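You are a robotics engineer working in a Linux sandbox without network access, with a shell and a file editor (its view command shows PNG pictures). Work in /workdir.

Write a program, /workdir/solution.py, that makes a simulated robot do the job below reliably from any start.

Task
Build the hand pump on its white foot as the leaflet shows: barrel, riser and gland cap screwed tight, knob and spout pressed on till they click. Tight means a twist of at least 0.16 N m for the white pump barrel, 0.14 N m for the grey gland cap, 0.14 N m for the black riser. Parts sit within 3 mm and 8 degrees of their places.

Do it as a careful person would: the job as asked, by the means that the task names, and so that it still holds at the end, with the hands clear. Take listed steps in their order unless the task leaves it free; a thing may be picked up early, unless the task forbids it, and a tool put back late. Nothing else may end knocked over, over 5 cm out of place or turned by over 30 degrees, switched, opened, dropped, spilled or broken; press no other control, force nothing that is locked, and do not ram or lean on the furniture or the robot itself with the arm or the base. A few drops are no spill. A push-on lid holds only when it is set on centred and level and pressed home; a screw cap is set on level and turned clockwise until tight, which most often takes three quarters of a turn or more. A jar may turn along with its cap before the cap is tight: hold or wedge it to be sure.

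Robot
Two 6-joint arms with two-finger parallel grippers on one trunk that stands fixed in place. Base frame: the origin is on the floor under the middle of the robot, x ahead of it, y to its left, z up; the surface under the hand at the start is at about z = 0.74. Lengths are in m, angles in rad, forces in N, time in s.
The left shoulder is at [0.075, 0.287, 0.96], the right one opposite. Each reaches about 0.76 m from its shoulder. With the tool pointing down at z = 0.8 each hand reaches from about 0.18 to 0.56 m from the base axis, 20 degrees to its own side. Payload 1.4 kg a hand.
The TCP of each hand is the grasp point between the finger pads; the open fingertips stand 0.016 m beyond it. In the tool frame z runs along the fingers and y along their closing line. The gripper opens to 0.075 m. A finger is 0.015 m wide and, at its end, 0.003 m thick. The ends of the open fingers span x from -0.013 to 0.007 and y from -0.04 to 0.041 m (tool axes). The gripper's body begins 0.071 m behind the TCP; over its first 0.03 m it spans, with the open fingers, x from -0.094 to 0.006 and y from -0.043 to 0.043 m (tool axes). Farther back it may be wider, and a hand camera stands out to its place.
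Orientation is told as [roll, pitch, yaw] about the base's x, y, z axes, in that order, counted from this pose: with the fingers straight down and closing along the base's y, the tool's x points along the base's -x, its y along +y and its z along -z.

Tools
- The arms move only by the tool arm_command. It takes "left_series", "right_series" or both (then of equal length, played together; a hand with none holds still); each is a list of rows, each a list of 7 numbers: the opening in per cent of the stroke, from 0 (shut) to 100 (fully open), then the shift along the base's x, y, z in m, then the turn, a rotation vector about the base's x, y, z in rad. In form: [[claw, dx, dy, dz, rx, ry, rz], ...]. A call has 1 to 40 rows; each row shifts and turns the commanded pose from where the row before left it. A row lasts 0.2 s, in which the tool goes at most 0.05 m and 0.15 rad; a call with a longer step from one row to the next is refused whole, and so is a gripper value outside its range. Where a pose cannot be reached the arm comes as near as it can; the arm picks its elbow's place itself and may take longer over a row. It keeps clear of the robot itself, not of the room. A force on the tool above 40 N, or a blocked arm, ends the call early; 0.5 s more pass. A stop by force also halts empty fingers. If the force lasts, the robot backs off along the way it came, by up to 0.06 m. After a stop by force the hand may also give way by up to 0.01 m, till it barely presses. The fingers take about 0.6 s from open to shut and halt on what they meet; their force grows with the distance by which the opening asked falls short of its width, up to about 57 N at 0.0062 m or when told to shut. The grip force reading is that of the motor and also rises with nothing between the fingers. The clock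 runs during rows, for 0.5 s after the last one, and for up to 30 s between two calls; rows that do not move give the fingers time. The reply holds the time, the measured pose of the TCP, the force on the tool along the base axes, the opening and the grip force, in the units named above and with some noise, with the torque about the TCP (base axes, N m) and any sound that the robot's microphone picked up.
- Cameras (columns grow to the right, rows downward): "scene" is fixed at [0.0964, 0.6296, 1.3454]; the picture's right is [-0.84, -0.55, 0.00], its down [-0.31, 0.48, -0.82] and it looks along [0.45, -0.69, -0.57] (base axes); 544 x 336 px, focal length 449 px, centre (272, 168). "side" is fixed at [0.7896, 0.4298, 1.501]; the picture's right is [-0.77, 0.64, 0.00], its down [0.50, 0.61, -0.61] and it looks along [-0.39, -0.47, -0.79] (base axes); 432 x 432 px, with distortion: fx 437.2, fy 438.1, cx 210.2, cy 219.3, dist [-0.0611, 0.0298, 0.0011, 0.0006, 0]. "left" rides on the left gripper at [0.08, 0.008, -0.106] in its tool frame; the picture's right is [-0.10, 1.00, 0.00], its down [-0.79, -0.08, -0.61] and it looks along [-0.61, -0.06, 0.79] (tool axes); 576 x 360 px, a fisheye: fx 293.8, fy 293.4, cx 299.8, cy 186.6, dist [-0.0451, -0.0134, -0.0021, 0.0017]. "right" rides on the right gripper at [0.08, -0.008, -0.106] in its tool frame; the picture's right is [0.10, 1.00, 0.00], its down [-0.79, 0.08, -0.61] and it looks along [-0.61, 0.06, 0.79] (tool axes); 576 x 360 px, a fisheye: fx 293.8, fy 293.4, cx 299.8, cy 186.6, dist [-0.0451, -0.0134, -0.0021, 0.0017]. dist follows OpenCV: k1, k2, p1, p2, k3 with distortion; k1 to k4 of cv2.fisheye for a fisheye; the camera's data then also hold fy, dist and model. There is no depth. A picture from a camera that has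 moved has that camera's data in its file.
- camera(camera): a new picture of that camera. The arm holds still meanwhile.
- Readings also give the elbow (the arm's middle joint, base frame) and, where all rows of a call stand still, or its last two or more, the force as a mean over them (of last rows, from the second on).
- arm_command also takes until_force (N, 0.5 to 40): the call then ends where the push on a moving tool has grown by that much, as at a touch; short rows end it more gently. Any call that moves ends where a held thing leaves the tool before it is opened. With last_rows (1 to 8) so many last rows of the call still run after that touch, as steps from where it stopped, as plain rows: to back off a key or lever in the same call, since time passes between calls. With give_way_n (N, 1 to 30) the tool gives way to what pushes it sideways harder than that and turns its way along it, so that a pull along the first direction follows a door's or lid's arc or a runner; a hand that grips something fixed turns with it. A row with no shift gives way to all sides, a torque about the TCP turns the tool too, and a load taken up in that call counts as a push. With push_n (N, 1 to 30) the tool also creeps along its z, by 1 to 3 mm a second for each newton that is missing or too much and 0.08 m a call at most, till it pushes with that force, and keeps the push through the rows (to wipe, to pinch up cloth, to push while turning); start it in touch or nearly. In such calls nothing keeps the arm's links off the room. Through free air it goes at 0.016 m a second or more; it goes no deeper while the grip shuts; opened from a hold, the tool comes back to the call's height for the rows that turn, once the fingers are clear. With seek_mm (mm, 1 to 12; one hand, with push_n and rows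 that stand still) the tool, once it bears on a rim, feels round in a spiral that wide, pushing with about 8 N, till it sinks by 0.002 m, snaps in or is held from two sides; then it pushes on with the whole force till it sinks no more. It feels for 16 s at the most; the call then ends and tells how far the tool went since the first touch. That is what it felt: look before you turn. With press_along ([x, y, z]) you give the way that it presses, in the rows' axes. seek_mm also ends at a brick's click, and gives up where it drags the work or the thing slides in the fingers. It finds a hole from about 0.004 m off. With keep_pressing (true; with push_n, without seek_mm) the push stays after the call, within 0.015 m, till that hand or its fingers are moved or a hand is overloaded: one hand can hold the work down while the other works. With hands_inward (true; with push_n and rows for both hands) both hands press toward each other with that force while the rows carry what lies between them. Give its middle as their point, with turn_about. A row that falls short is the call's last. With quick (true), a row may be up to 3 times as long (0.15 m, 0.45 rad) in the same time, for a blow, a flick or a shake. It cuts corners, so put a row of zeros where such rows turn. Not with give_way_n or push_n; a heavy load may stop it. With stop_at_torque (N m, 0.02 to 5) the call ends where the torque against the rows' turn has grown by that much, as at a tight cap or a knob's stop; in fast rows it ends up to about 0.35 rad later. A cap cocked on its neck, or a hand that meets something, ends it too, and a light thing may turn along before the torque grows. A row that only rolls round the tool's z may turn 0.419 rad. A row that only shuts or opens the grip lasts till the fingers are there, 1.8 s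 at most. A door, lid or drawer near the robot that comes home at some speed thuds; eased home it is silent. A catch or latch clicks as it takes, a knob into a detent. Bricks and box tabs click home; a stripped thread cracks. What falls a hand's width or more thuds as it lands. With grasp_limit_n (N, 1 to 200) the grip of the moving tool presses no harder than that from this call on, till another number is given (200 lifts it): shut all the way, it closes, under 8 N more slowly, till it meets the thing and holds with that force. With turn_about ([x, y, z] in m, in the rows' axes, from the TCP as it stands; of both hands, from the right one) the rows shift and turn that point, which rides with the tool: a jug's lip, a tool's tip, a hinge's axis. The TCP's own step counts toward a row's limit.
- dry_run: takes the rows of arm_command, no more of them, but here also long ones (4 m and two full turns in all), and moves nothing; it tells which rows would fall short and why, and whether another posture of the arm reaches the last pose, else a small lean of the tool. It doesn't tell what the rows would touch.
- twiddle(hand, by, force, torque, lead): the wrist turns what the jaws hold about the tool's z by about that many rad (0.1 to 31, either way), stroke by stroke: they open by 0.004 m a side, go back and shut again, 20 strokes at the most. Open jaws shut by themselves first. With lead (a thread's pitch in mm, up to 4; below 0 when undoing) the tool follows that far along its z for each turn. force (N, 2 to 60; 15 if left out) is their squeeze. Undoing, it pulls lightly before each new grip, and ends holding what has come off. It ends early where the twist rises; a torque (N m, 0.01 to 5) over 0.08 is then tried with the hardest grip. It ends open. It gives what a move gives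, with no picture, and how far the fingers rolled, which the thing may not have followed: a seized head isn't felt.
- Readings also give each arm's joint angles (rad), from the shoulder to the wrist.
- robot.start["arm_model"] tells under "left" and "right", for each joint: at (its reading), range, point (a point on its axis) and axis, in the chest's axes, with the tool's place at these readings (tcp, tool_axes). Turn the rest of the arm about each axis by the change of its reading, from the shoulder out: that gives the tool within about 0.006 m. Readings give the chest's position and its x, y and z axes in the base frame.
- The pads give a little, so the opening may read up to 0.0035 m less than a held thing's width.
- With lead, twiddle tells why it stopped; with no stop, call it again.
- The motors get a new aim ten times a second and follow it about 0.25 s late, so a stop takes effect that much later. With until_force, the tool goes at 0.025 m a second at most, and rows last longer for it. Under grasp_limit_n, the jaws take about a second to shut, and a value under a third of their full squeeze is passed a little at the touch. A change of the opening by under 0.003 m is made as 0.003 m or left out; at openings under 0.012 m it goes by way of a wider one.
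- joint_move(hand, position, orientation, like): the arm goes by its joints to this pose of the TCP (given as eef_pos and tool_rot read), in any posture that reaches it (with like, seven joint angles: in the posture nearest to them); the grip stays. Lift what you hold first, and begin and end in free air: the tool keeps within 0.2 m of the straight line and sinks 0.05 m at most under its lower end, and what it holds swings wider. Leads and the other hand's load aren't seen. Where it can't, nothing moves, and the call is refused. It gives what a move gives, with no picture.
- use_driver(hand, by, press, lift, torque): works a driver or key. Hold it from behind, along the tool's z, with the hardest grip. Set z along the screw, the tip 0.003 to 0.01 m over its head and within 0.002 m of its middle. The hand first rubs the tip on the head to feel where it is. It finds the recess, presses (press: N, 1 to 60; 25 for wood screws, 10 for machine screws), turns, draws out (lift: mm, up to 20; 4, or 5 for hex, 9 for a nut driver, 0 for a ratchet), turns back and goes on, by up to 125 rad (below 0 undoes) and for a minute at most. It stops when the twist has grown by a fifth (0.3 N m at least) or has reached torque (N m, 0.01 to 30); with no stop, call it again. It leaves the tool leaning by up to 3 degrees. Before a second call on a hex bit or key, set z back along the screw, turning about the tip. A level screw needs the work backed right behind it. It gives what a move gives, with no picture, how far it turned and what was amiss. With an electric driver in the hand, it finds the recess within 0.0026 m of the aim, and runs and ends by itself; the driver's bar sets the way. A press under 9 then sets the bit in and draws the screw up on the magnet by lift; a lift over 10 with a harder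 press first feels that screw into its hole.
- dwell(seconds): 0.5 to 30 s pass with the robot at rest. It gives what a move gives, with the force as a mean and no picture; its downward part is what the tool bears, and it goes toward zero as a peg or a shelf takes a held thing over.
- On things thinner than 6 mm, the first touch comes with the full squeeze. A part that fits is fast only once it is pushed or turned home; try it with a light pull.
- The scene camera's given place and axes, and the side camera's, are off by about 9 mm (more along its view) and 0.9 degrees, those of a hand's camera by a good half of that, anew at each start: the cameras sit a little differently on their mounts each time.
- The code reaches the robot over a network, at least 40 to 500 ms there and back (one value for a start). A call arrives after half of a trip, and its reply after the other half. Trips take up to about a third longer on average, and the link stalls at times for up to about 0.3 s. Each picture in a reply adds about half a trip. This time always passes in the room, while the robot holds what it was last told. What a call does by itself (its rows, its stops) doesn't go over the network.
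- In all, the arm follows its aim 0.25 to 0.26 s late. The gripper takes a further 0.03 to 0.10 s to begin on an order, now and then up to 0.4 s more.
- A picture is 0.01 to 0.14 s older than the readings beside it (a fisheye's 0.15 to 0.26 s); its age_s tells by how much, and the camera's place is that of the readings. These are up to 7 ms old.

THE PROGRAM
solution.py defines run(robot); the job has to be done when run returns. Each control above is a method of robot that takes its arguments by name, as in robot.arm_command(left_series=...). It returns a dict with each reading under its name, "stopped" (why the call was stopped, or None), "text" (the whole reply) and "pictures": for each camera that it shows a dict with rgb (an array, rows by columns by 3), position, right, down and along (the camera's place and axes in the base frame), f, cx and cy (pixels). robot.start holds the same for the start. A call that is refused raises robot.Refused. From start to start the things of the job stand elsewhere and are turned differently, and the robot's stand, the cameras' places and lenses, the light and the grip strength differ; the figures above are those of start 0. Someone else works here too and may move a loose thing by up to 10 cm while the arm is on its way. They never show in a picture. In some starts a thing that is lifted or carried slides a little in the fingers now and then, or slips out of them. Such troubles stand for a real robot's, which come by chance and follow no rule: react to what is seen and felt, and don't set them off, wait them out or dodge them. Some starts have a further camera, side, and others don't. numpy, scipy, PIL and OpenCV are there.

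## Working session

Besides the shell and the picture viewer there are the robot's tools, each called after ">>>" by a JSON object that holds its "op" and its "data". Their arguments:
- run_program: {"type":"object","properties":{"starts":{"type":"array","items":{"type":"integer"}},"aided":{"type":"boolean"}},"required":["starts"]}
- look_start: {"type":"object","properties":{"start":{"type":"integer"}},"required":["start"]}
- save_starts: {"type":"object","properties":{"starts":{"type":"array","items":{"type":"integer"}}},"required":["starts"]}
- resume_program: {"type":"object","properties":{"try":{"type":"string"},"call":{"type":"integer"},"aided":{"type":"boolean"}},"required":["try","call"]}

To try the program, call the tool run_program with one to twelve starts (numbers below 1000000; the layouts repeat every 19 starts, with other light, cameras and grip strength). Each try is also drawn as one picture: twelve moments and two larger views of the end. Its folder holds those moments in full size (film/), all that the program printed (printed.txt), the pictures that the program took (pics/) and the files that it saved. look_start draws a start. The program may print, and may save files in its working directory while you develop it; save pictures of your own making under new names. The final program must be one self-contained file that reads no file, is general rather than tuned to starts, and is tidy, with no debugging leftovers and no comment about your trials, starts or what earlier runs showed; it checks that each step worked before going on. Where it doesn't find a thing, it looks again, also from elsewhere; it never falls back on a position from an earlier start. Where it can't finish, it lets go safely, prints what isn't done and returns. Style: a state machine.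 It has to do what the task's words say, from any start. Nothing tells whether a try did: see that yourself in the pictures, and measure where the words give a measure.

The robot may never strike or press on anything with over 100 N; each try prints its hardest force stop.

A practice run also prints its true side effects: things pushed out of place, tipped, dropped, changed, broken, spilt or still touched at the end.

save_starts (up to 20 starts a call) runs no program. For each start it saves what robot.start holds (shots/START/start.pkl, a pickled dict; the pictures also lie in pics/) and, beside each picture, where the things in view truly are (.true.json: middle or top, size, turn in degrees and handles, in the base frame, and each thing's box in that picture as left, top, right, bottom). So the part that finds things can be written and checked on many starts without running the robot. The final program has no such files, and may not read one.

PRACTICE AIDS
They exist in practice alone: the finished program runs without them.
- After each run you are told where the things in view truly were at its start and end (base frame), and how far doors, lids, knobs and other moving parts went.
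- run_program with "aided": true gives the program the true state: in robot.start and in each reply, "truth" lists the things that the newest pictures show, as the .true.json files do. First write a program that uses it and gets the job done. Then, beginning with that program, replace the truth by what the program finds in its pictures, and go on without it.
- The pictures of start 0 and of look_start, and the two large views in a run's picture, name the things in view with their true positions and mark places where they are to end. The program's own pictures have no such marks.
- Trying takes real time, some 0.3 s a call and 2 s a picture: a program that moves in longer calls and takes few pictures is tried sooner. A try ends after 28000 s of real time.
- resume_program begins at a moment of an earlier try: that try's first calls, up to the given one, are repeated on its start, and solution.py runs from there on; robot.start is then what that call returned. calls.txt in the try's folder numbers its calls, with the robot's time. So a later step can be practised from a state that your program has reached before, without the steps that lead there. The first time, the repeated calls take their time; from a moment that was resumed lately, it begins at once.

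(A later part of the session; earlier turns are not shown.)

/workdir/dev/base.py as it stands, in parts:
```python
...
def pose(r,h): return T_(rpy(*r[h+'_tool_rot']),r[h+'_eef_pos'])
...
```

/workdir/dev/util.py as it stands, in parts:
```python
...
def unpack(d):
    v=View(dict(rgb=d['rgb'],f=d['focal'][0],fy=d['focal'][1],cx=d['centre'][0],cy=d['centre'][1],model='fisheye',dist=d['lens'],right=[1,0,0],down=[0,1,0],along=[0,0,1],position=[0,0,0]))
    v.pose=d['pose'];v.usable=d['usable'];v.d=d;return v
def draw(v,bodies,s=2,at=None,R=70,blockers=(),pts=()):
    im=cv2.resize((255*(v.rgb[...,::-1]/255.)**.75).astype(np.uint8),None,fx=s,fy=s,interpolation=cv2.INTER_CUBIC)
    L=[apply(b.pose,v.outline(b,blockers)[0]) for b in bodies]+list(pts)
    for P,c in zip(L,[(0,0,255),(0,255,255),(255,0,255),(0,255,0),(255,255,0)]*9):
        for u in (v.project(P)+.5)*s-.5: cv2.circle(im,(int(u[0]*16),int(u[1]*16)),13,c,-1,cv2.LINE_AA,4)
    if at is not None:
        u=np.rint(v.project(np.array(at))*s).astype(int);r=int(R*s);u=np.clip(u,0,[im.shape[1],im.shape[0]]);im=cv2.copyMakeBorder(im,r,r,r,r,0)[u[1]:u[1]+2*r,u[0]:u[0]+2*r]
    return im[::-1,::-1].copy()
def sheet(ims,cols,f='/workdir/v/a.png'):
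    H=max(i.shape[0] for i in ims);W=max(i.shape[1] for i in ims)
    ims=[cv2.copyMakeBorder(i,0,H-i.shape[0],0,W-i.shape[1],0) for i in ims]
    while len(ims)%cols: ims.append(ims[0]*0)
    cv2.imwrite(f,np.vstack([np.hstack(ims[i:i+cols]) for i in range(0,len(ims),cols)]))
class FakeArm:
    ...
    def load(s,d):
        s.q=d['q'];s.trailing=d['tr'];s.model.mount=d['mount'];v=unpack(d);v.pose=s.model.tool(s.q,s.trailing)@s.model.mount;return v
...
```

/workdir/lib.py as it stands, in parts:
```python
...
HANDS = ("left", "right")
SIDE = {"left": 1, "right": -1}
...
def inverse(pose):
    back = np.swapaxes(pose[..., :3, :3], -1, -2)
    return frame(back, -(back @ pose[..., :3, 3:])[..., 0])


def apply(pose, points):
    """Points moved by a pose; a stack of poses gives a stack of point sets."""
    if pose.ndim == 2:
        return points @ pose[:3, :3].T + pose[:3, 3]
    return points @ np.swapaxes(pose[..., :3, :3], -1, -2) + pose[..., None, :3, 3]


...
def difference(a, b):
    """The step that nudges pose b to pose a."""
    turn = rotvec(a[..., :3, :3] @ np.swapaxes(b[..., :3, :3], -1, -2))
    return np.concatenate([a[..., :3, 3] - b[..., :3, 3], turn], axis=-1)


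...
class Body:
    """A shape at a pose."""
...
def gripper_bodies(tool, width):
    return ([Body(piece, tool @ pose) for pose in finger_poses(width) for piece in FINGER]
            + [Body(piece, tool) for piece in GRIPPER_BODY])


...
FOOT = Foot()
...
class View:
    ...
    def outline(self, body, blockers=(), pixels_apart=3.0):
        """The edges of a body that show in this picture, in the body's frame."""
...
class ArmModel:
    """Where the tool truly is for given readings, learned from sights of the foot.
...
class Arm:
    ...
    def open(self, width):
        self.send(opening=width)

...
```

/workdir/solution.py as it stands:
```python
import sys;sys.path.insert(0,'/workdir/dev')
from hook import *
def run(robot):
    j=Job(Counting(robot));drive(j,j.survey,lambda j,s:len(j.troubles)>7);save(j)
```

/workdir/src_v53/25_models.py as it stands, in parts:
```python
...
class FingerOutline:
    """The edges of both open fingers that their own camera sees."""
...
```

```bash
cd /workdir && cp final_v4.py solution.py; python dev/sm.py 058 | cut -c1-900; echo; sed -n '/CK 1/,$p' runs/058_start228/log.txt | cut -c1-150 | head -90; echo ------; sed -n '/CK 3a/,$p' runs/058_start232/log.txt | cut -c1-170 | head -70
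```

```text
058_start228 .68 .67 .68 .58 #0 hunt:False False [96 it wasn't found ] hunt:strainer 0.77 p1 #1 [130 it is no longer there ] hunt:valve 0.44 [172 it is no longer there ] hunt:valve 0.84 [182 it is no longer there ] hunt:valve 0.44 [223 it is no longer there ] hunt:False False [261 it wasn't found ] hunt:valve 0.83 [270 it is no longer there ] hunt:False False [309 it wasn't found ] hunt:False False [352 it wasn't found ] END todo 8
058_start229 .77 .74 .79 .81 .75 .70 .70 .58 .54 #0 p1 #1 dn p1 #2 p1 #3a #3b #3c #3d #3e #3f dn p1 s12 #4 p1 s20 #5 p1 #6 p2 s12 #7 p1 b *snap #8 dn p1 swivel s1 [819 it isn't home] *snap END todo 0
058_start231 .75 .83 .72 .70 .79 .71 .67 .62 .51 #0 p1 #1 p1 #2 p1 #3a #3b #3c #3d #3e #3f p1 s12 #4 p1 s12 #5 p1 #6 p2 s12 #7 p1 *snap #8 p1 swivel s1 [714 it isn't home] *snap END todo 0
058_start232 .74 .84 .77 .83 .83 .66 .72 .61 .51 #0 p1 #1 p1 #2 p1 #3a #3b #3c #3d #3e #3f [134 it is no longer there ] hunt:barrel 0.78 [140 no grasp takes it to its pla] hunt:barrel 0.55 [146 no grasp takes it to its pla] hunt:barrel 0.78 [157 no grasp takes it to its pla] hunt:barrel 0.79 [163 no grasp takes it to its pla] hunt:barrel 0.81 [174 no grasp takes it to its pla] hunt:barrel 0.80 [184 no grasp takes it to its pla] hunt:barrel 0.69 [195 no grasp takes it to its pla] END todo 6
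058_start236 .77 .84 .79 .84 .71 .65 .66 .53 #0 #0x dn #0y p1 #1 p1 #2 p1 #3a hunt:spout 0.63 #3b #3c #3d #3e #3f p1 s12 #4 p1 s12 #5 p1 #6 p2 s12 #7 p1 b b *snap <725 STOP ["left hand out o> #8 p1 swivel s1 [784 it isn't home] *snap END todo 0
058_start249 .77 .80 .81 .82 .73 .68 .67 .64 .54 #0 p1 #1 p1 #2 p1 #3a #3b #3c #3d #3e #3f [130 it is no longer there ] hunt:barrel 0.76 p1 s12 #4 p1 s12 #5 p1 #6 p2 s12 #7 p1 b b *snap #8 p1 *snap END todo 0

[127] CK 1
[127] APPROACH valve  |r t50 z17 ->seat
[130] TROUBLE it is no longer there 
[130] RECOVER valve 
[169]   hunt red inlet valve 0.44 [603.8  -31.53 751.24]
[169] APPROACH valve  |r t50 z19 ->seat
[172] TROUBLE it is no longer there 
[172] RECOVER valve 
[179]   hunt red inlet valve 0.84 [611.19 -18.12 751.37]
[179] APPROACH valve  |r t50 z17 ->seat
[182] TROUBLE it is no longer there 
[182] RECOVER valve 
[220]   hunt red inlet valve 0.44 [592.95 -19.71 751.4 ]
[220] APPROACH valve  |r t40 z18 ->seat
[223] TROUBLE it is no longer there 
[223] RECOVER valve 
[261]   hunt red inlet valve False False
[261] TROUBLE it wasn't found 
[261] RECOVER valve 
[267]   hunt red inlet valve 0.83 [611.08 -17.41 751.25]
[267] APPROACH valve  |r t50 z19 ->seat
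[270] TROUBLE it is no longer there 
[270] RECOVER valve 
[309]   hunt red inlet valve False False
[309] TROUBLE it wasn't found 
[309] RECOVER valve 
[352]   hunt red inlet valve False False
[352] TROUBLE it wasn't found 
[352] END todo 8
[352] cpu 114 rss 572
------
[132] CK 3a
[132] CK 3b
[132] CK 3c
[132] CK 3d
[132] CK 3e
[132] CK 3f
[132] APPROACH barrel  |l t-40 z51 ->0(0.45,0.24) |l t40 z35 ->seat
[134] TROUBLE it is no longer there 
[134] RECOVER barrel 
[140]   hunt white barrel 0.78 [776.85 225.6  763.53]
[140] TROUBLE no grasp takes it to its place 
[140] RECOVER barrel 
[146]   hunt white barrel 0.55 [780.71 227.04 763.5 ]
[146] TROUBLE no grasp takes it to its place 
[146] RECOVER barrel 
[157]   hunt white barrel 0.78 [776.83 225.67 763.59]
[157] TROUBLE no grasp takes it to its place 
[157] RECOVER barrel 
[163]   hunt white barrel 0.79 [777.06 225.49 763.53]
[163] TROUBLE no grasp takes it to its place 
[163] RECOVER barrel 
[174]   hunt white barrel 0.81 [776.8  226.16 763.62]
[174] TROUBLE no grasp takes it to its place 
[174] RECOVER barrel 
[184]   hunt white barrel 0.80 [776.09 225.59 763.56]
[184] TROUBLE no grasp takes it to its place 
[184] RECOVER barrel 
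[195]   hunt white barrel 0.69 [777.2  225.82 763.49]
[195] TROUBLE no grasp takes it to its place 
[195] END todo 6
[195] cpu 91.7 rss 583
```

```bash
cd /workdir && head -30 runs/058_start228/log.txt | cut -c1-170; grep "foot \[" runs/058_start232/log.txt | head -1; cat src/50_foot.py; cd dev; python - <<'EOF'
from util import *
foot,REC,built=pickle.load(open('/workdir/runs/058_start228/log.pkl','rb'))
print(foot)
print([(d['n'],d['hand'][0],int(d['ok'])) for d in REC][:60])
for h in ('left','right'):
    d=[d for d in REC if d['hand']==h][0];print(h,(difference(d['mount'],ArmModel(h).mount)*[1e3,1e3,1e3,57.3,57.3,57.3]).round(1))
EOF
```

```text
[0] SURVEY None 
[57] foot [0.46 0.03] valve 0.68 knob 0.67 plunger 0.68 cap 0.58
[57] CK 0
[96]   hunt green strainer False False
[96] TROUBLE it wasn't found 
[96] RECOVER strainer 
[102]   hunt green strainer 0.77 [372.22   8.36 750.87]
[102] APPROACH strainer  |l t10 z14 ->seat
[106]   straight [-3.   3.4 -2. ]
[107]   straight [ 2.4 -1.9  0.7]
[110]   grip 38 28.4 34.9
[112]   hold 0.7 [-0.  -0.2  0.8  0.1  0.2 -0. ] foot [True] 
[112] SET_IN strainer  |l t7 z11 ->seat
[117]   hold 0.534 [-0.1  0.1  0.3 -0.   1.3 -1.9] foot [True, False] 
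[117]   lowest 4.5
[119]   settle [ 0.  -0.7 -0.4] [ 0.  -0.7 47.8] [ 0.3 -0. ]
[120]   in [ 0.3 -0.6 39.1] [0.1 0.2]
[124]   straight [ 1.  -0.5 -2.5]
[124] VERIFY strainer 
[125]   built 0.82 87 [-0.3 -0.  31.2] [-0.1  0.4] yaw 11
[127]   built 0.76 170 [ 0.   0.2 29.9] [-0.   0.2] yaw 15
[127] CK 1
[127] APPROACH valve  |r t50 z17 ->seat
[130] TROUBLE it is no longer there 
[130] RECOVER valve 
[169]   hunt red inlet valve 0.44 [603.8  -31.53 751.24]
[169] APPROACH valve  |r t50 z19 ->seat
[172] TROUBLE it is no longer there 
[172] RECOVER valve 
[179]   hunt red inlet valve 0.84 [611.19 -18.12 751.37]
[61] foot [ 0.56 -0.02] strainer 0.74 valve 0.84 valve 0.77 knob 0.83 barrel 0.83 plunger 0.66 cap 0.72 riser 0.61 spout 0.51
# ---------------------------------------------------------------------------- finding the foot

def ramp(value, low, high):
    return np.clip((value - low) / (high - low), 0, 1)


def log_colours(view):
    return np.log(cv2.GaussianBlur(view.rgb.astype(np.float32), (0, 0), 0.7) + 4)


def guess_foot(view):
    """Rough poses of the foot: where the picture, laid out flat, has a white oval on a wooden board."""
    cell = 4 * MM
    x, y = np.meshgrid(np.arange(0.1, 0.95, cell), np.arange(-0.6, 0.6, cell), indexing="ij")
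    pixels = view.project(np.stack([x, y, 0 * x + TABLE_Z + 22 * MM], axis=-1))
    seen = (view.usable[view.index(pixels)] & (norm(np.stack([x, y], -1) - view.eye[:2]) < 0.5)).astype(np.float32)
    red, green, blue = np.moveaxis(log_colours(view)[view.index(pixels)], -1, 0)
    light = green - np.percentile(green[seen > 0], 30)
    wood = ramp(red - blue, 0.2, 0.38) * ramp(light, -0.3, 0)
    white = ramp(light, 0.15, 0.4) * (1 - wood)
    u, v = np.mgrid[-34:35, -34:35] * cell
    found = []
    for yaw in np.arange(-90, 90, 10) * DEG:
        across, along = u * np.cos(yaw) + v * np.sin(yaw), v * np.cos(yaw) - u * np.sin(yaw)
        oval = np.hypot(across, along - np.clip(along, -48 * MM, 48 * MM))
        rim = np.maximum(abs(across) - 55 * MM, abs(along) - 100 * MM)
        score = np.ones_like(seen)
        for area, feature in ((oval < 27 * MM, white), ((oval > 36 * MM) & (rim < -2 * MM), wood),
                              ((rim > 8 * MM) & (rim < 24 * MM), 1 - np.maximum(wood, white))):
            kernel = (area / area.sum()).astype(np.float32)
            score *= (cv2.filter2D((feature * seen).astype(np.float32), -1, kernel)
                      / np.maximum(cv2.filter2D(seen, -1, kernel), 0.8))
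        best = np.unravel_index(score.argmax(), score.shape)
        found.append((score[best], yaw, x[best], y[best]))
    score, yaw, x, y = max(found)
    return [frame(rot_z(yaw + flip), (x, y, TABLE_Z)) for flip in (0, np.pi)] if score > 0.25 else []


def hose_blueness(view, foot):
    pixels = view.project(apply(foot, line((34 * MM, 40 * MM, 28 * MM), (52 * MM, 40 * MM, 28 * MM), 6)))
    window = pixels[:, None] + np.mgrid[-3:4, -3:4].reshape(2, -1).T
    red, _, blue = np.moveaxis(log_colours(view)[view.index(window)], -1, 0)
    return ramp((blue - red).max(axis=1), 0.3, 0.8).mean()


def search_foot(view):
    """The foot's pose by this picture alone, or None where it doesn't show well."""
    fits = [fit_pose(FOOT, [view], pose, spread(0.03, 5 * DEG), (10, 8, 6, 4, 3, 2, 2)) for pose in guess_foot(view)]
    if fits:
        merits = [fit.support + 0.1 * hose_blueness(view, fit.pose) for fit in fits]
        best = fits[int(np.argmax(merits))]
        if best.support > 0.6 and best.count > 100 and abs(merits[0] - merits[1]) > 0.03:
            return best.pose
    return None


def sight_foot(arm, view, foot, blockers):
    """Teaches the arm's model from the foot in a picture, and places the picture by it.
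    Returns whether the foot was seen well enough."""
    away = norm(foot[:3, 3] - view.eye)
    if view.shows(apply(foot, circle(12) * [0.04, 0.08, 0] + FOOT.middle)).sum() < 3 or away > 0.55:
        return False
    doubt = np.sqrt(np.trace(view.doubt_at(foot[:3, 3])[:3, :3])) / away * view.focal[0]
    start = foot
    if not arm.model.sights:
        start = search_foot(view)
        if start is None:
            return False
    elif doubt > 3:
        turns = np.arange(-1, 1.01, 1 / min(doubt, 16)) * min(2.2 * doubt, 40) / view.focal[0]
        rolls = (0, -0.025, 0.025) if doubt > 8 else (0,)
        turns = rot(np.array([(a, b, c) for a in turns for b in turns for c in rolls]) @ view.pose[:3, :3].T)
        others = frame(turns, view.eye - turns @ view.eye) @ foot
        start = others[outline_scores(FOOT, [view], foot, others, blockers).argmax()]
    reaches = (7, 5, 3, 2, 2) if doubt > 3 else (4, 3, 2, 2)
    fit = fit_pose(FOOT, [view], start, np.linalg.inv(9 * view.doubt), reaches, blockers, foot, view.eye)
    if fit.support < 0.55 or fit.count < 50:
        return False
    seen = foot @ inverse(fit.pose) @ view.pose
    noise = 4 * np.linalg.inv(fit.information + spread(0.05, 10 * DEG))
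    arm.model.learn(arm.q, arm.trailing, seen, noise)
    camera, covariance = arm.model.expect(arm.q, arm.trailing)
    gain = covariance @ np.linalg.inv(covariance + noise)
    view.pose = nudged(camera, gain @ difference(seen, camera))
    view.doubt = gain @ noise + ArmModel.SCATTER
    return True
[[ 0.9978  0.066   0.      0.4633]
 [-0.066   0.9978  0.      0.0282]
 [ 0.      0.      1.      0.74  ]
 [ 0.      0.      0.      1.    ]]
[(6, 'l', 1), (8, 'l', 1), (10, 'l', 1), (12, 'l', 1), (14, 'l', 1), (16, 'l', 1), (18, 'l', 1), (20, 'l', 1), (22, 'l', 1), (24, 'l', 1), (26, 'l', 1), (28, 'l', 1), (30, 'l', 1), (35, 'r', 1), (37, 'r', 1), (39, 'r', 1), (41, 'r', 0), (43, 'r', 0), (45, 'r', 0), (47, 'r', 0), (49, 'r', 0), (51, 'r', 0), (53, 'r', 0), (55, 'r', 1), (57, 'r', 0), (59, 'r', 1), (61, 'r', 1), (63, 'r', 0), (65, 'r', 0), (67, 'r', 0), (69, 'r', 0), (71, 'r', 1), (73, 'r', 1), (76, 'l', 1), (79, 'r', 1), (81, 'r', 0), (84, 'l', 1), (87, 'r', 1), (90, 'l', 0), (93, 'r', 1), (96, 'l', 1), (98, 'l', 1), (100, 'l', 1), (102, 'l', 1), (104, 'l', 1), (108, 'l', 1), (112, 'l', 1), (114, 'l', 1), (116, 'r', 0), (125, 'l', 1), (127, 'l', 1), (130, 'r', 0), (132, 'r', 1), (134, 'r', 0), (137, 'r', 0), (139, 'r', 0), (141, 'r', 0), (143, 'r', 1), (146, 'l', 0), (149, 'r', 0)]
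left [ 73.4   5.7 -99.7 -28.7 -31.3  91.5]
right [  91.7  -10.6 -131.1  -31.   -28.4   80.4]
```

```bash
cd /workdir && grep -n -A15 "def find_mount" src/45_motion.py; sed -n 1,30p src/45_motion.py; cd dev; cat > m1.py <<'EOF'
from util import *
import json
run=sys.argv[1]
foot,REC,built=pickle.load(open('/workdir/runs/%s/log.pkl'%run,'rb'));ims=[]
for h in ('right',):
  for d in [d for d in REC if d['hand']==h][:2]:
    v=unpack(d);v.usable=np.ones_like(v.usable);T=v.pose@inverse(d['mount']);B=gripper_bodies(T,d['width'])
    ims.append(draw(v,[],1.2,pts=[apply(b.pose,v.outline(b,[c for c in B if c is not b])[0]) for b in B[:6]]+[apply(foot,v.outline(Body(FOOT,foot))[0])]))
fs=sorted(glob.glob('/workdir/runs/%s/pics/*_right.png'%run));print([os.path.basename(f) for f in fs[:6]])
for f in fs[1:3]: ims.append(cv2.resize(cv2.imread(f),None,fx=1.2,fy=1.2)[::-1,::-1])
sheet(ims,2)
EOF
python m1.py 058_start228
```

```text
267:    def find_mount(self):
268-        """Learns how the camera sits, from the outline of the open fingers in a few pictures."""
269-        views = [self.picture() for _ in range(2)]
270-        given = inverse(self.reading) @ views[0].pose
271-        for view in views:
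272-            view.pose = given
273-        fits = [fit_pose(FingerOutline(self.width), views, frame(place=given[:3, 2] * depth), spread(5 * MM, 0.3 * DEG),
274-                         (20, 14, 8, 5, 3, 2, 2), expected=frame(), pivot=given[:3, 3])
275-                for depth in (-8 * MM, 0, 8 * MM)]
276-        self.model.mount = inverse(max(fits, key=lambda fit: fit.support).pose) @ given
277-
278-    def correction(self, view):
279-        """What takes the places in a view, just taken, to those that the arm has to go to."""
280-        return self.tool @ self.model.mount @ inverse(view.pose)
281-
282-    def view(self):
# ---------------------------------------------------------------------------- moving the arms

class ArmModel:
    """Where the tool truly is for given readings, learned from sights of the foot.

    Its values come in sixes: the pose of the arm's base, the joints' zeros, their give under
    gravity, their backlash, and the seat of the gripper."""
    USUAL = np.concatenate([np.zeros(6), [0, -0.015, 0, 0.03, 0, 0], [0, 0.0015, 0.0015, 0.012, 0.012, 0],
                            [0.001, 0, -0.001, -0.001, 0, 0], np.zeros(6)])
    SPREAD = np.concatenate([[0.03, 0.03, 0.004, 0.003, 0.003, 0.08], [0.005, 0.03, 0.03, 0.04, 0.04, 0.06],
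                             [1e-5, 0.001, 0.001, 0.008, 0.008, 1e-5], np.full(6, 0.0025),
                             np.full(3, 0.0015), np.full(3, 0.008)])
    SCATTER = np.diag(np.repeat([0.6 * MM, 0.2 * DEG], 3) ** 2)

    def __init__(self, hand):
        self.hand = hand
        self.values, self.doubt = self.USUAL.copy(), np.diag(self.SPREAD ** 2)
        self.mount = frame()
        self.sights = []

    def terms(self, q, trailing, values):
        offsets = (values[..., 6:12] + values[..., 12:18] * gravity_torques(self.hand, q)
                   + values[..., 18:24] * trailing)
        return twist(values[..., :6]), offsets, twist(values[..., 24:])

    def tool(self, q, trailing=0.0, values=None):
        base, offsets, seat = self.terms(q, trailing, self.values if values is None else values)
        return base @ arm_chain(self.hand, q + offsets)[0] @ seat

    def joints(self, tool, trailing=0.0, rough=False):Traceback (most recent call last):
  File "/workdir/dev/m1.py", line 8, in <module>
    ims.append(draw(v,[],1.2,pts=[apply(b.pose,v.outline(b,[c for c in B if c is not b])[0]) for b in B[:6]]+[apply(foot,v.outline(Body(FOOT,foot))[0])]))
                                               ~~~~~~~~~^^^^^^^^^^^^^^^^^^^^^^^^^^^^^^^^
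  File "/workdir/lib.py", line 636, in outline
    points, tangents = body.shape.edges(eye, pixels_apart * norm(eye - body.shape.middle) / self.focal[0])
                       ^^^^^^^^^^^^^^^^
AttributeError: 'Convex' object has no attribute 'edges'
```

View /workdir/v/a.png

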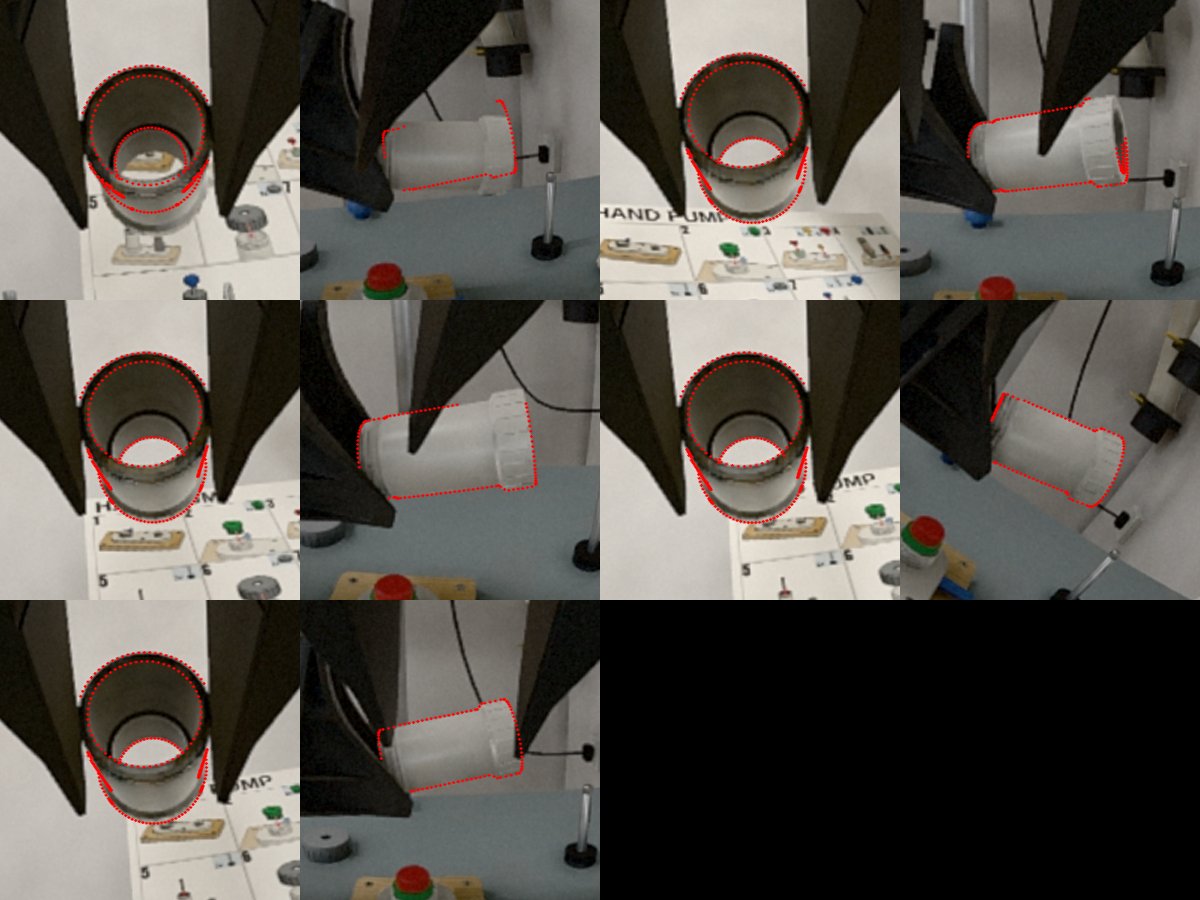

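```bash
cd /workdir && grep -n -A26 "^class FingerOutline" src/25_models.py; cd dev; cat > m1.py <<'EOF'
from util import *
import json
run=sys.argv[1]
foot,REC,built=pickle.load(open('/workdir/runs/%s/log.pkl'%run,'rb'));ims=[]
for h in ('right',):
  for d in [d for d in REC if d['hand']==h][:6]:
    v=unpack(d);v.usable=np.ones_like(v.usable);T=v.pose@inverse(d['mount'])
    ims.append(draw(v,[Body(FingerOutline(d['width']),T),Body(FOOT,foot)],1.2))
fs=sorted(glob.glob('/workdir/runs/%s/pics/*_right.png'%run));print([os.path.basename(f) for f in fs[:6]])
sheet(ims,2)
for f in sorted(glob.glob('/workdir/runs/05[0-38]_*/log.pkl')):
    foot,REC,built=pickle.load(open(f,'rb'));print(f.split('/')[-2],*[([d for d in REC if d['hand']==h][0]['mount'][:3,3]*1e3-[80,8*SIDE[h],-106]).round(1) for h in HANDS])
EOF
python m1.py 058_start228
```

```text
96:class FingerOutline:
97-    """The edges of both open fingers that their own camera sees."""
98-    middle, bound = np.zeros(3), 0.0
99-
100-    def __init__(self, width):
101-        pieces = []
102-        for a, b, first, last in ((TIP_BACK, HEEL, 0.04, 0.6), (TIP_OUTER, KNEE, 0.08, 0.9), (KNEE, ROOT, 0.08, 0.9),
103-                                  (TIP_FRONT, TIP_BACK, 0.25, 0.85), (TIP_FRONT, TIP_OUTER, 0, 1)):
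104-            a, b = np.array(a) * MM, np.array(b) * MM
105-            points, tangents = line_edge(a + first * (b - a), a + last * (b - a), 2.2 * MM)
106-            pieces += [(apply(pose, points), tangents @ pose[:3, :3]) for pose in finger_poses(width)]
107-        self.points, self.tangents = join_edges(pieces)
108-
109-    def distance(self, points):
110-        return np.ones(points.shape[:-1])
111-
112-    def edges(self, eye, spacing):
113-        return self.points, self.tangents
114-
115-
116-FOOT = Foot()
117-SKIN, SKIN_OPENS, SKIN_GIRTH = gripper_skin()
118-LINK_GIRTH = 42 * MM
['000_right.png', '044_right.png', '045_right.png', '046_right.png', '049_right.png', '051_right.png']
050_start190 [ 4.5  3.2 -7.8] [5.1 3.1 0.3]
050_start191 [-9.2 -1.8  2.8] [-7.3  4.2 11.6]
050_start192 [-2.2 -4.2 -0.5] [12.5  1.1 -3.5]
050_start193 [-2.  -2.8  8.8] [-1.6 -0.5 -2.7]
050_start194 [-2.  -2.4  5.3] [-0.7 -0.1  0.9]
050_start195 [4.8 1.4 2. ] [-11.    2.3  10.4]
051_start196 [-0.8  7.8 -4.6] [-13.9  -2.7  10.4]
051_start197 [-6.2 -1.3  4.9] [ 4.6  4.9 -5.9]
051_start200 [ 5.6  0.9 -0.7] [ 3.2 -2.1  4.3]
051_start201 [-2.8 -1.7  2.9] [-0.6 -0.1 -4.5]
051_start202 [-0.8 -1.8  7.5] [ 2.7 -4.3  6.1]
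051_start210 [ 0.3 -0.8  2.9] [3.2 3.5 4.4]
052_start203 [ 7.9 -1.8  0.7] [-7.7  4.4  5.6]
052_start205 [-3.6  2.4  3.2] [-8.6  0.7 13.5]
052_start206 [-5.5 -4.6  4.3] [-0.  -5.3  2.6]
052_start207 [ 0.4  0.7 -3.4] [-1.7 -2.7  6.9]
052_start217 [ 2.7 -0.1  5.2] [-2.   6.3 -0.6]
052_start218 [2.8 1.3 6.8] [ 0.7 -0.6  3.7]
053_start208 [2.1 3.8 2.1] [ 3.6 -1.1 -8. ]
053_start211 [-5.8 -2.8  1.7] [-3.1  0.9  8. ]
053_start213 [3.3 1.6 6.8] [-3.3  6.3  7. ]
053_start215 [ 1.  -2.3 -0.2] [4.3 2.7 1.6]
053_start223 [-4.5  2.4  7.4] [4.  1.3 2.7]
053_start226 [-3.4  2.3  2.2] [-1.4  5.8  5.6]
058_start228 [-6.6 -2.3  6.3] [ 11.7  -2.6 -25.1]
058_start229 [2.3 0.8 8.3] [2.6 0.2 0.1]
058_start231 [0.2 0.3 5.1] [ 7.9  3.2 -6.7]
058_start232 [-1.3 -6.5  6.2] [-0.3  4.6  5.1]
058_start236 [-5.7 -6.8 10. ] [-3.6  2.6  4.8]
058_start249 [-0.1 -4.2 -1.3] [-1.   0.4  1.7]
```

View /workdir/v/a.png

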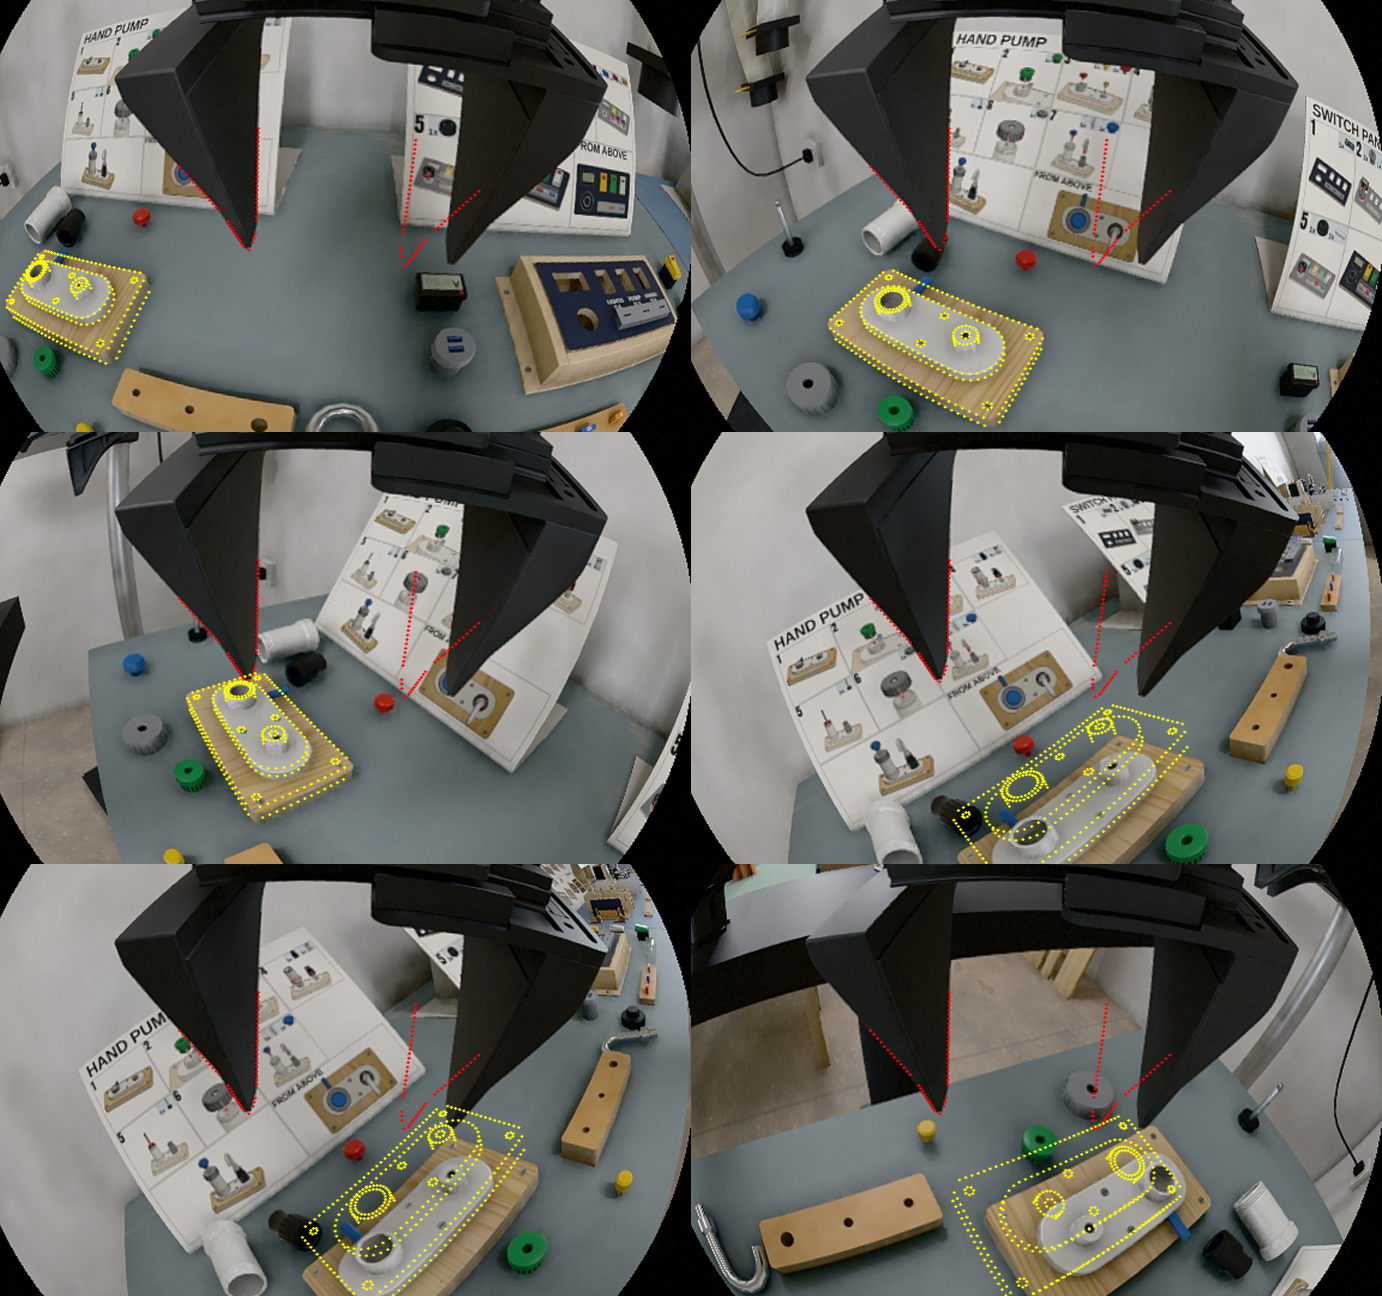

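```bash
cd /workdir && cp -r src src_v54 && cat src/45_motion.py | sed -n 200,340p && cat dev/m1.py
```

```text
            furthest = np.where((q - furthest) * self.ways > 0, q, furthest)
            push = 0 if wrench is None else wrench @ jacobian(self.hand, q) / STIFFNESS
            aims.append(np.clip(q + push + self.lag.lead(q, self.ways), JOINT_LOW + 0.004, JOINT_HIGH - 0.004))
        done = self.send(aims, **options)
        if done and free and wrench is None:
            self.lag.learn(self.q, self.ways, self.aim - self.q)
        return done

    def run(self, path, **options):
        """A quick move through these joint angles, eased at its end."""
        last = path[-1] - (path[-2] if len(path) > 1 else self.q)
        ease = min(1.0, 0.1 / (abs(last).max() + 1e-9))
        return self.follow([*path[:-1], *(path[-1] - last * ease * share for share in (0.8, 0.35, 0.1, 0))], **options)

    def glide(self, tools, **options):
        """A slow move with a row to each of the true tool poses."""
        path, margins = self.model.joints(np.array(tools), -self.ways)
        if margins.min() < min(0.025, self.model.joints(self.tool)[1] - 0.01):
            raise Trouble("the arm doesn't reach there")
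        return self.follow(path, **options)

    def straight(self, tool, start=None, step=4 * MM, **options):
        """A slow, straight move. Returns by how much the TCP misses its end."""
        start = self.tool if start is None else start
        way = difference(tool, start)
        count = int(max(norm(way[:3]), 0.1 * norm(way[3:])) / step) + 1
        self.glide(nudged(start, way * np.linspace(0, 1, count + 1)[1:, None]), **options)
        return norm(self.tool[:3, 3] - tool[:3, 3])

    def gets_to(self, tool, tolerance, **options):
        """A straight move, made again if it misses by much. Returns whether it ends within the tolerance."""
        return self.straight(tool, **options) < 0.6 * tolerance or self.straight(tool) < tolerance

    def settle(self, tool, onward, point=(0, 0, 0), tolerance=0.8 * MM, tries=4):
        """Brings a point of the tool to its place with a short run-up of all joints, again and again
        while friction leaves it off to a side. Returns the pose that it took to get there."""
        point, goal = np.array(point), tool
        for attempt in range(tries):
            end, back = self.model.joints(np.array([goal, shifted(goal, -16 * MM * onward)]), -self.ways)[0]
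            way = np.copysign(np.maximum(abs(end - back), self.RUN_UP), end - back)
            onset = np.copysign(0.0025, way)
            self.follow([end - way] * 3 + [end - share * (way - onset) for share in (1, 0.66, 0.33, 0)])
            miss = apply(self.tool, point) - apply(tool, point)
            if norm(miss - onward * (miss @ onward)) < tolerance * (1 + 0.25 * attempt) or attempt == tries - 1:
                return goal
            goal = shifted(goal, -0.4 * miss)

    def push(self, tools, point, force, **options):
        """Goes through these poses while it bears down on a point with a force."""
        down = -force * UP
        wrench = np.concatenate([down, np.cross(point - tools[-1][:3, 3], down)])
        return self.glide(tools, wrench=wrench, **options)

    def twist_about(self, point):
        """The torque that the work puts on the hand about the vertical through a point."""
        force, torque = (np.array(self.reply[f"{self.hand}_{name}"]) for name in ("force", "torque"))
        return (torque + np.cross(self.tool[:3, 3] - point, force))[2]

    def grip(self, force):
        self.send(opening=0.0, grasp_limit_n=force)

    def open(self, width):
        self.send(opening=width)

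    def picture(self):
        return View(self.robot.camera(camera=self.hand)["pictures"][self.hand])

    def find_mount(self):
        """Learns how the camera sits, from the outline of the open fingers in a few pictures."""
        views = [self.picture() for _ in range(2)]
        given = inverse(self.reading) @ views[0].pose
        for view in views:
            view.pose = given
        fits = [fit_pose(FingerOutline(self.width), views, frame(place=given[:3, 2] * depth), spread(5 * MM, 0.3 * DEG),
                         (20, 14, 8, 5, 3, 2, 2), expected=frame(), pivot=given[:3, 3])
                for depth in (-8 * MM, 0, 8 * MM)]
        self.model.mount = inverse(max(fits, key=lambda fit: fit.support).pose) @ given

    def correction(self, view):
        """What takes the places in a view, just taken, to those that the arm has to go to."""
        return self.tool @ self.model.mount @ inverse(view.pose)

    def view(self):
        """A picture placed by the arm's model, with the gripper masked out."""
        view = self.picture()
        view.pose, view.doubt = self.model.expect(self.q, self.trailing)
        view.usable &= ~view.silhouette(self.bodies()[:2 * len(FINGER)], 2)
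        view.usable[298:, 88:512] = False
        return view
from util import *
import json
run=sys.argv[1]
foot,REC,built=pickle.load(open('/workdir/runs/%s/log.pkl'%run,'rb'));ims=[]
for h in ('right',):
  for d in [d for d in REC if d['hand']==h][:6]:
    v=unpack(d);v.usable=np.ones_like(v.usable);T=v.pose@inverse(d['mount'])
    ims.append(draw(v,[Body(FingerOutline(d['width']),T),Body(FOOT,foot)],1.2))
fs=sorted(glob.glob('/workdir/runs/%s/pics/*_right.png'%run));print([os.path.basename(f) for f in fs[:6]])
sheet(ims,2)
for f in sorted(glob.glob('/workdir/runs/05[0-38]_*/log.pkl')):
    foot,REC,built=pickle.load(open(f,'rb'));print(f.split('/')[-2],*[([d for d in REC if d['hand']==h][0]['mount'][:3,3]*1e3-[80,8*SIDE[h],-106]).round(1) for h in HANDS])
```

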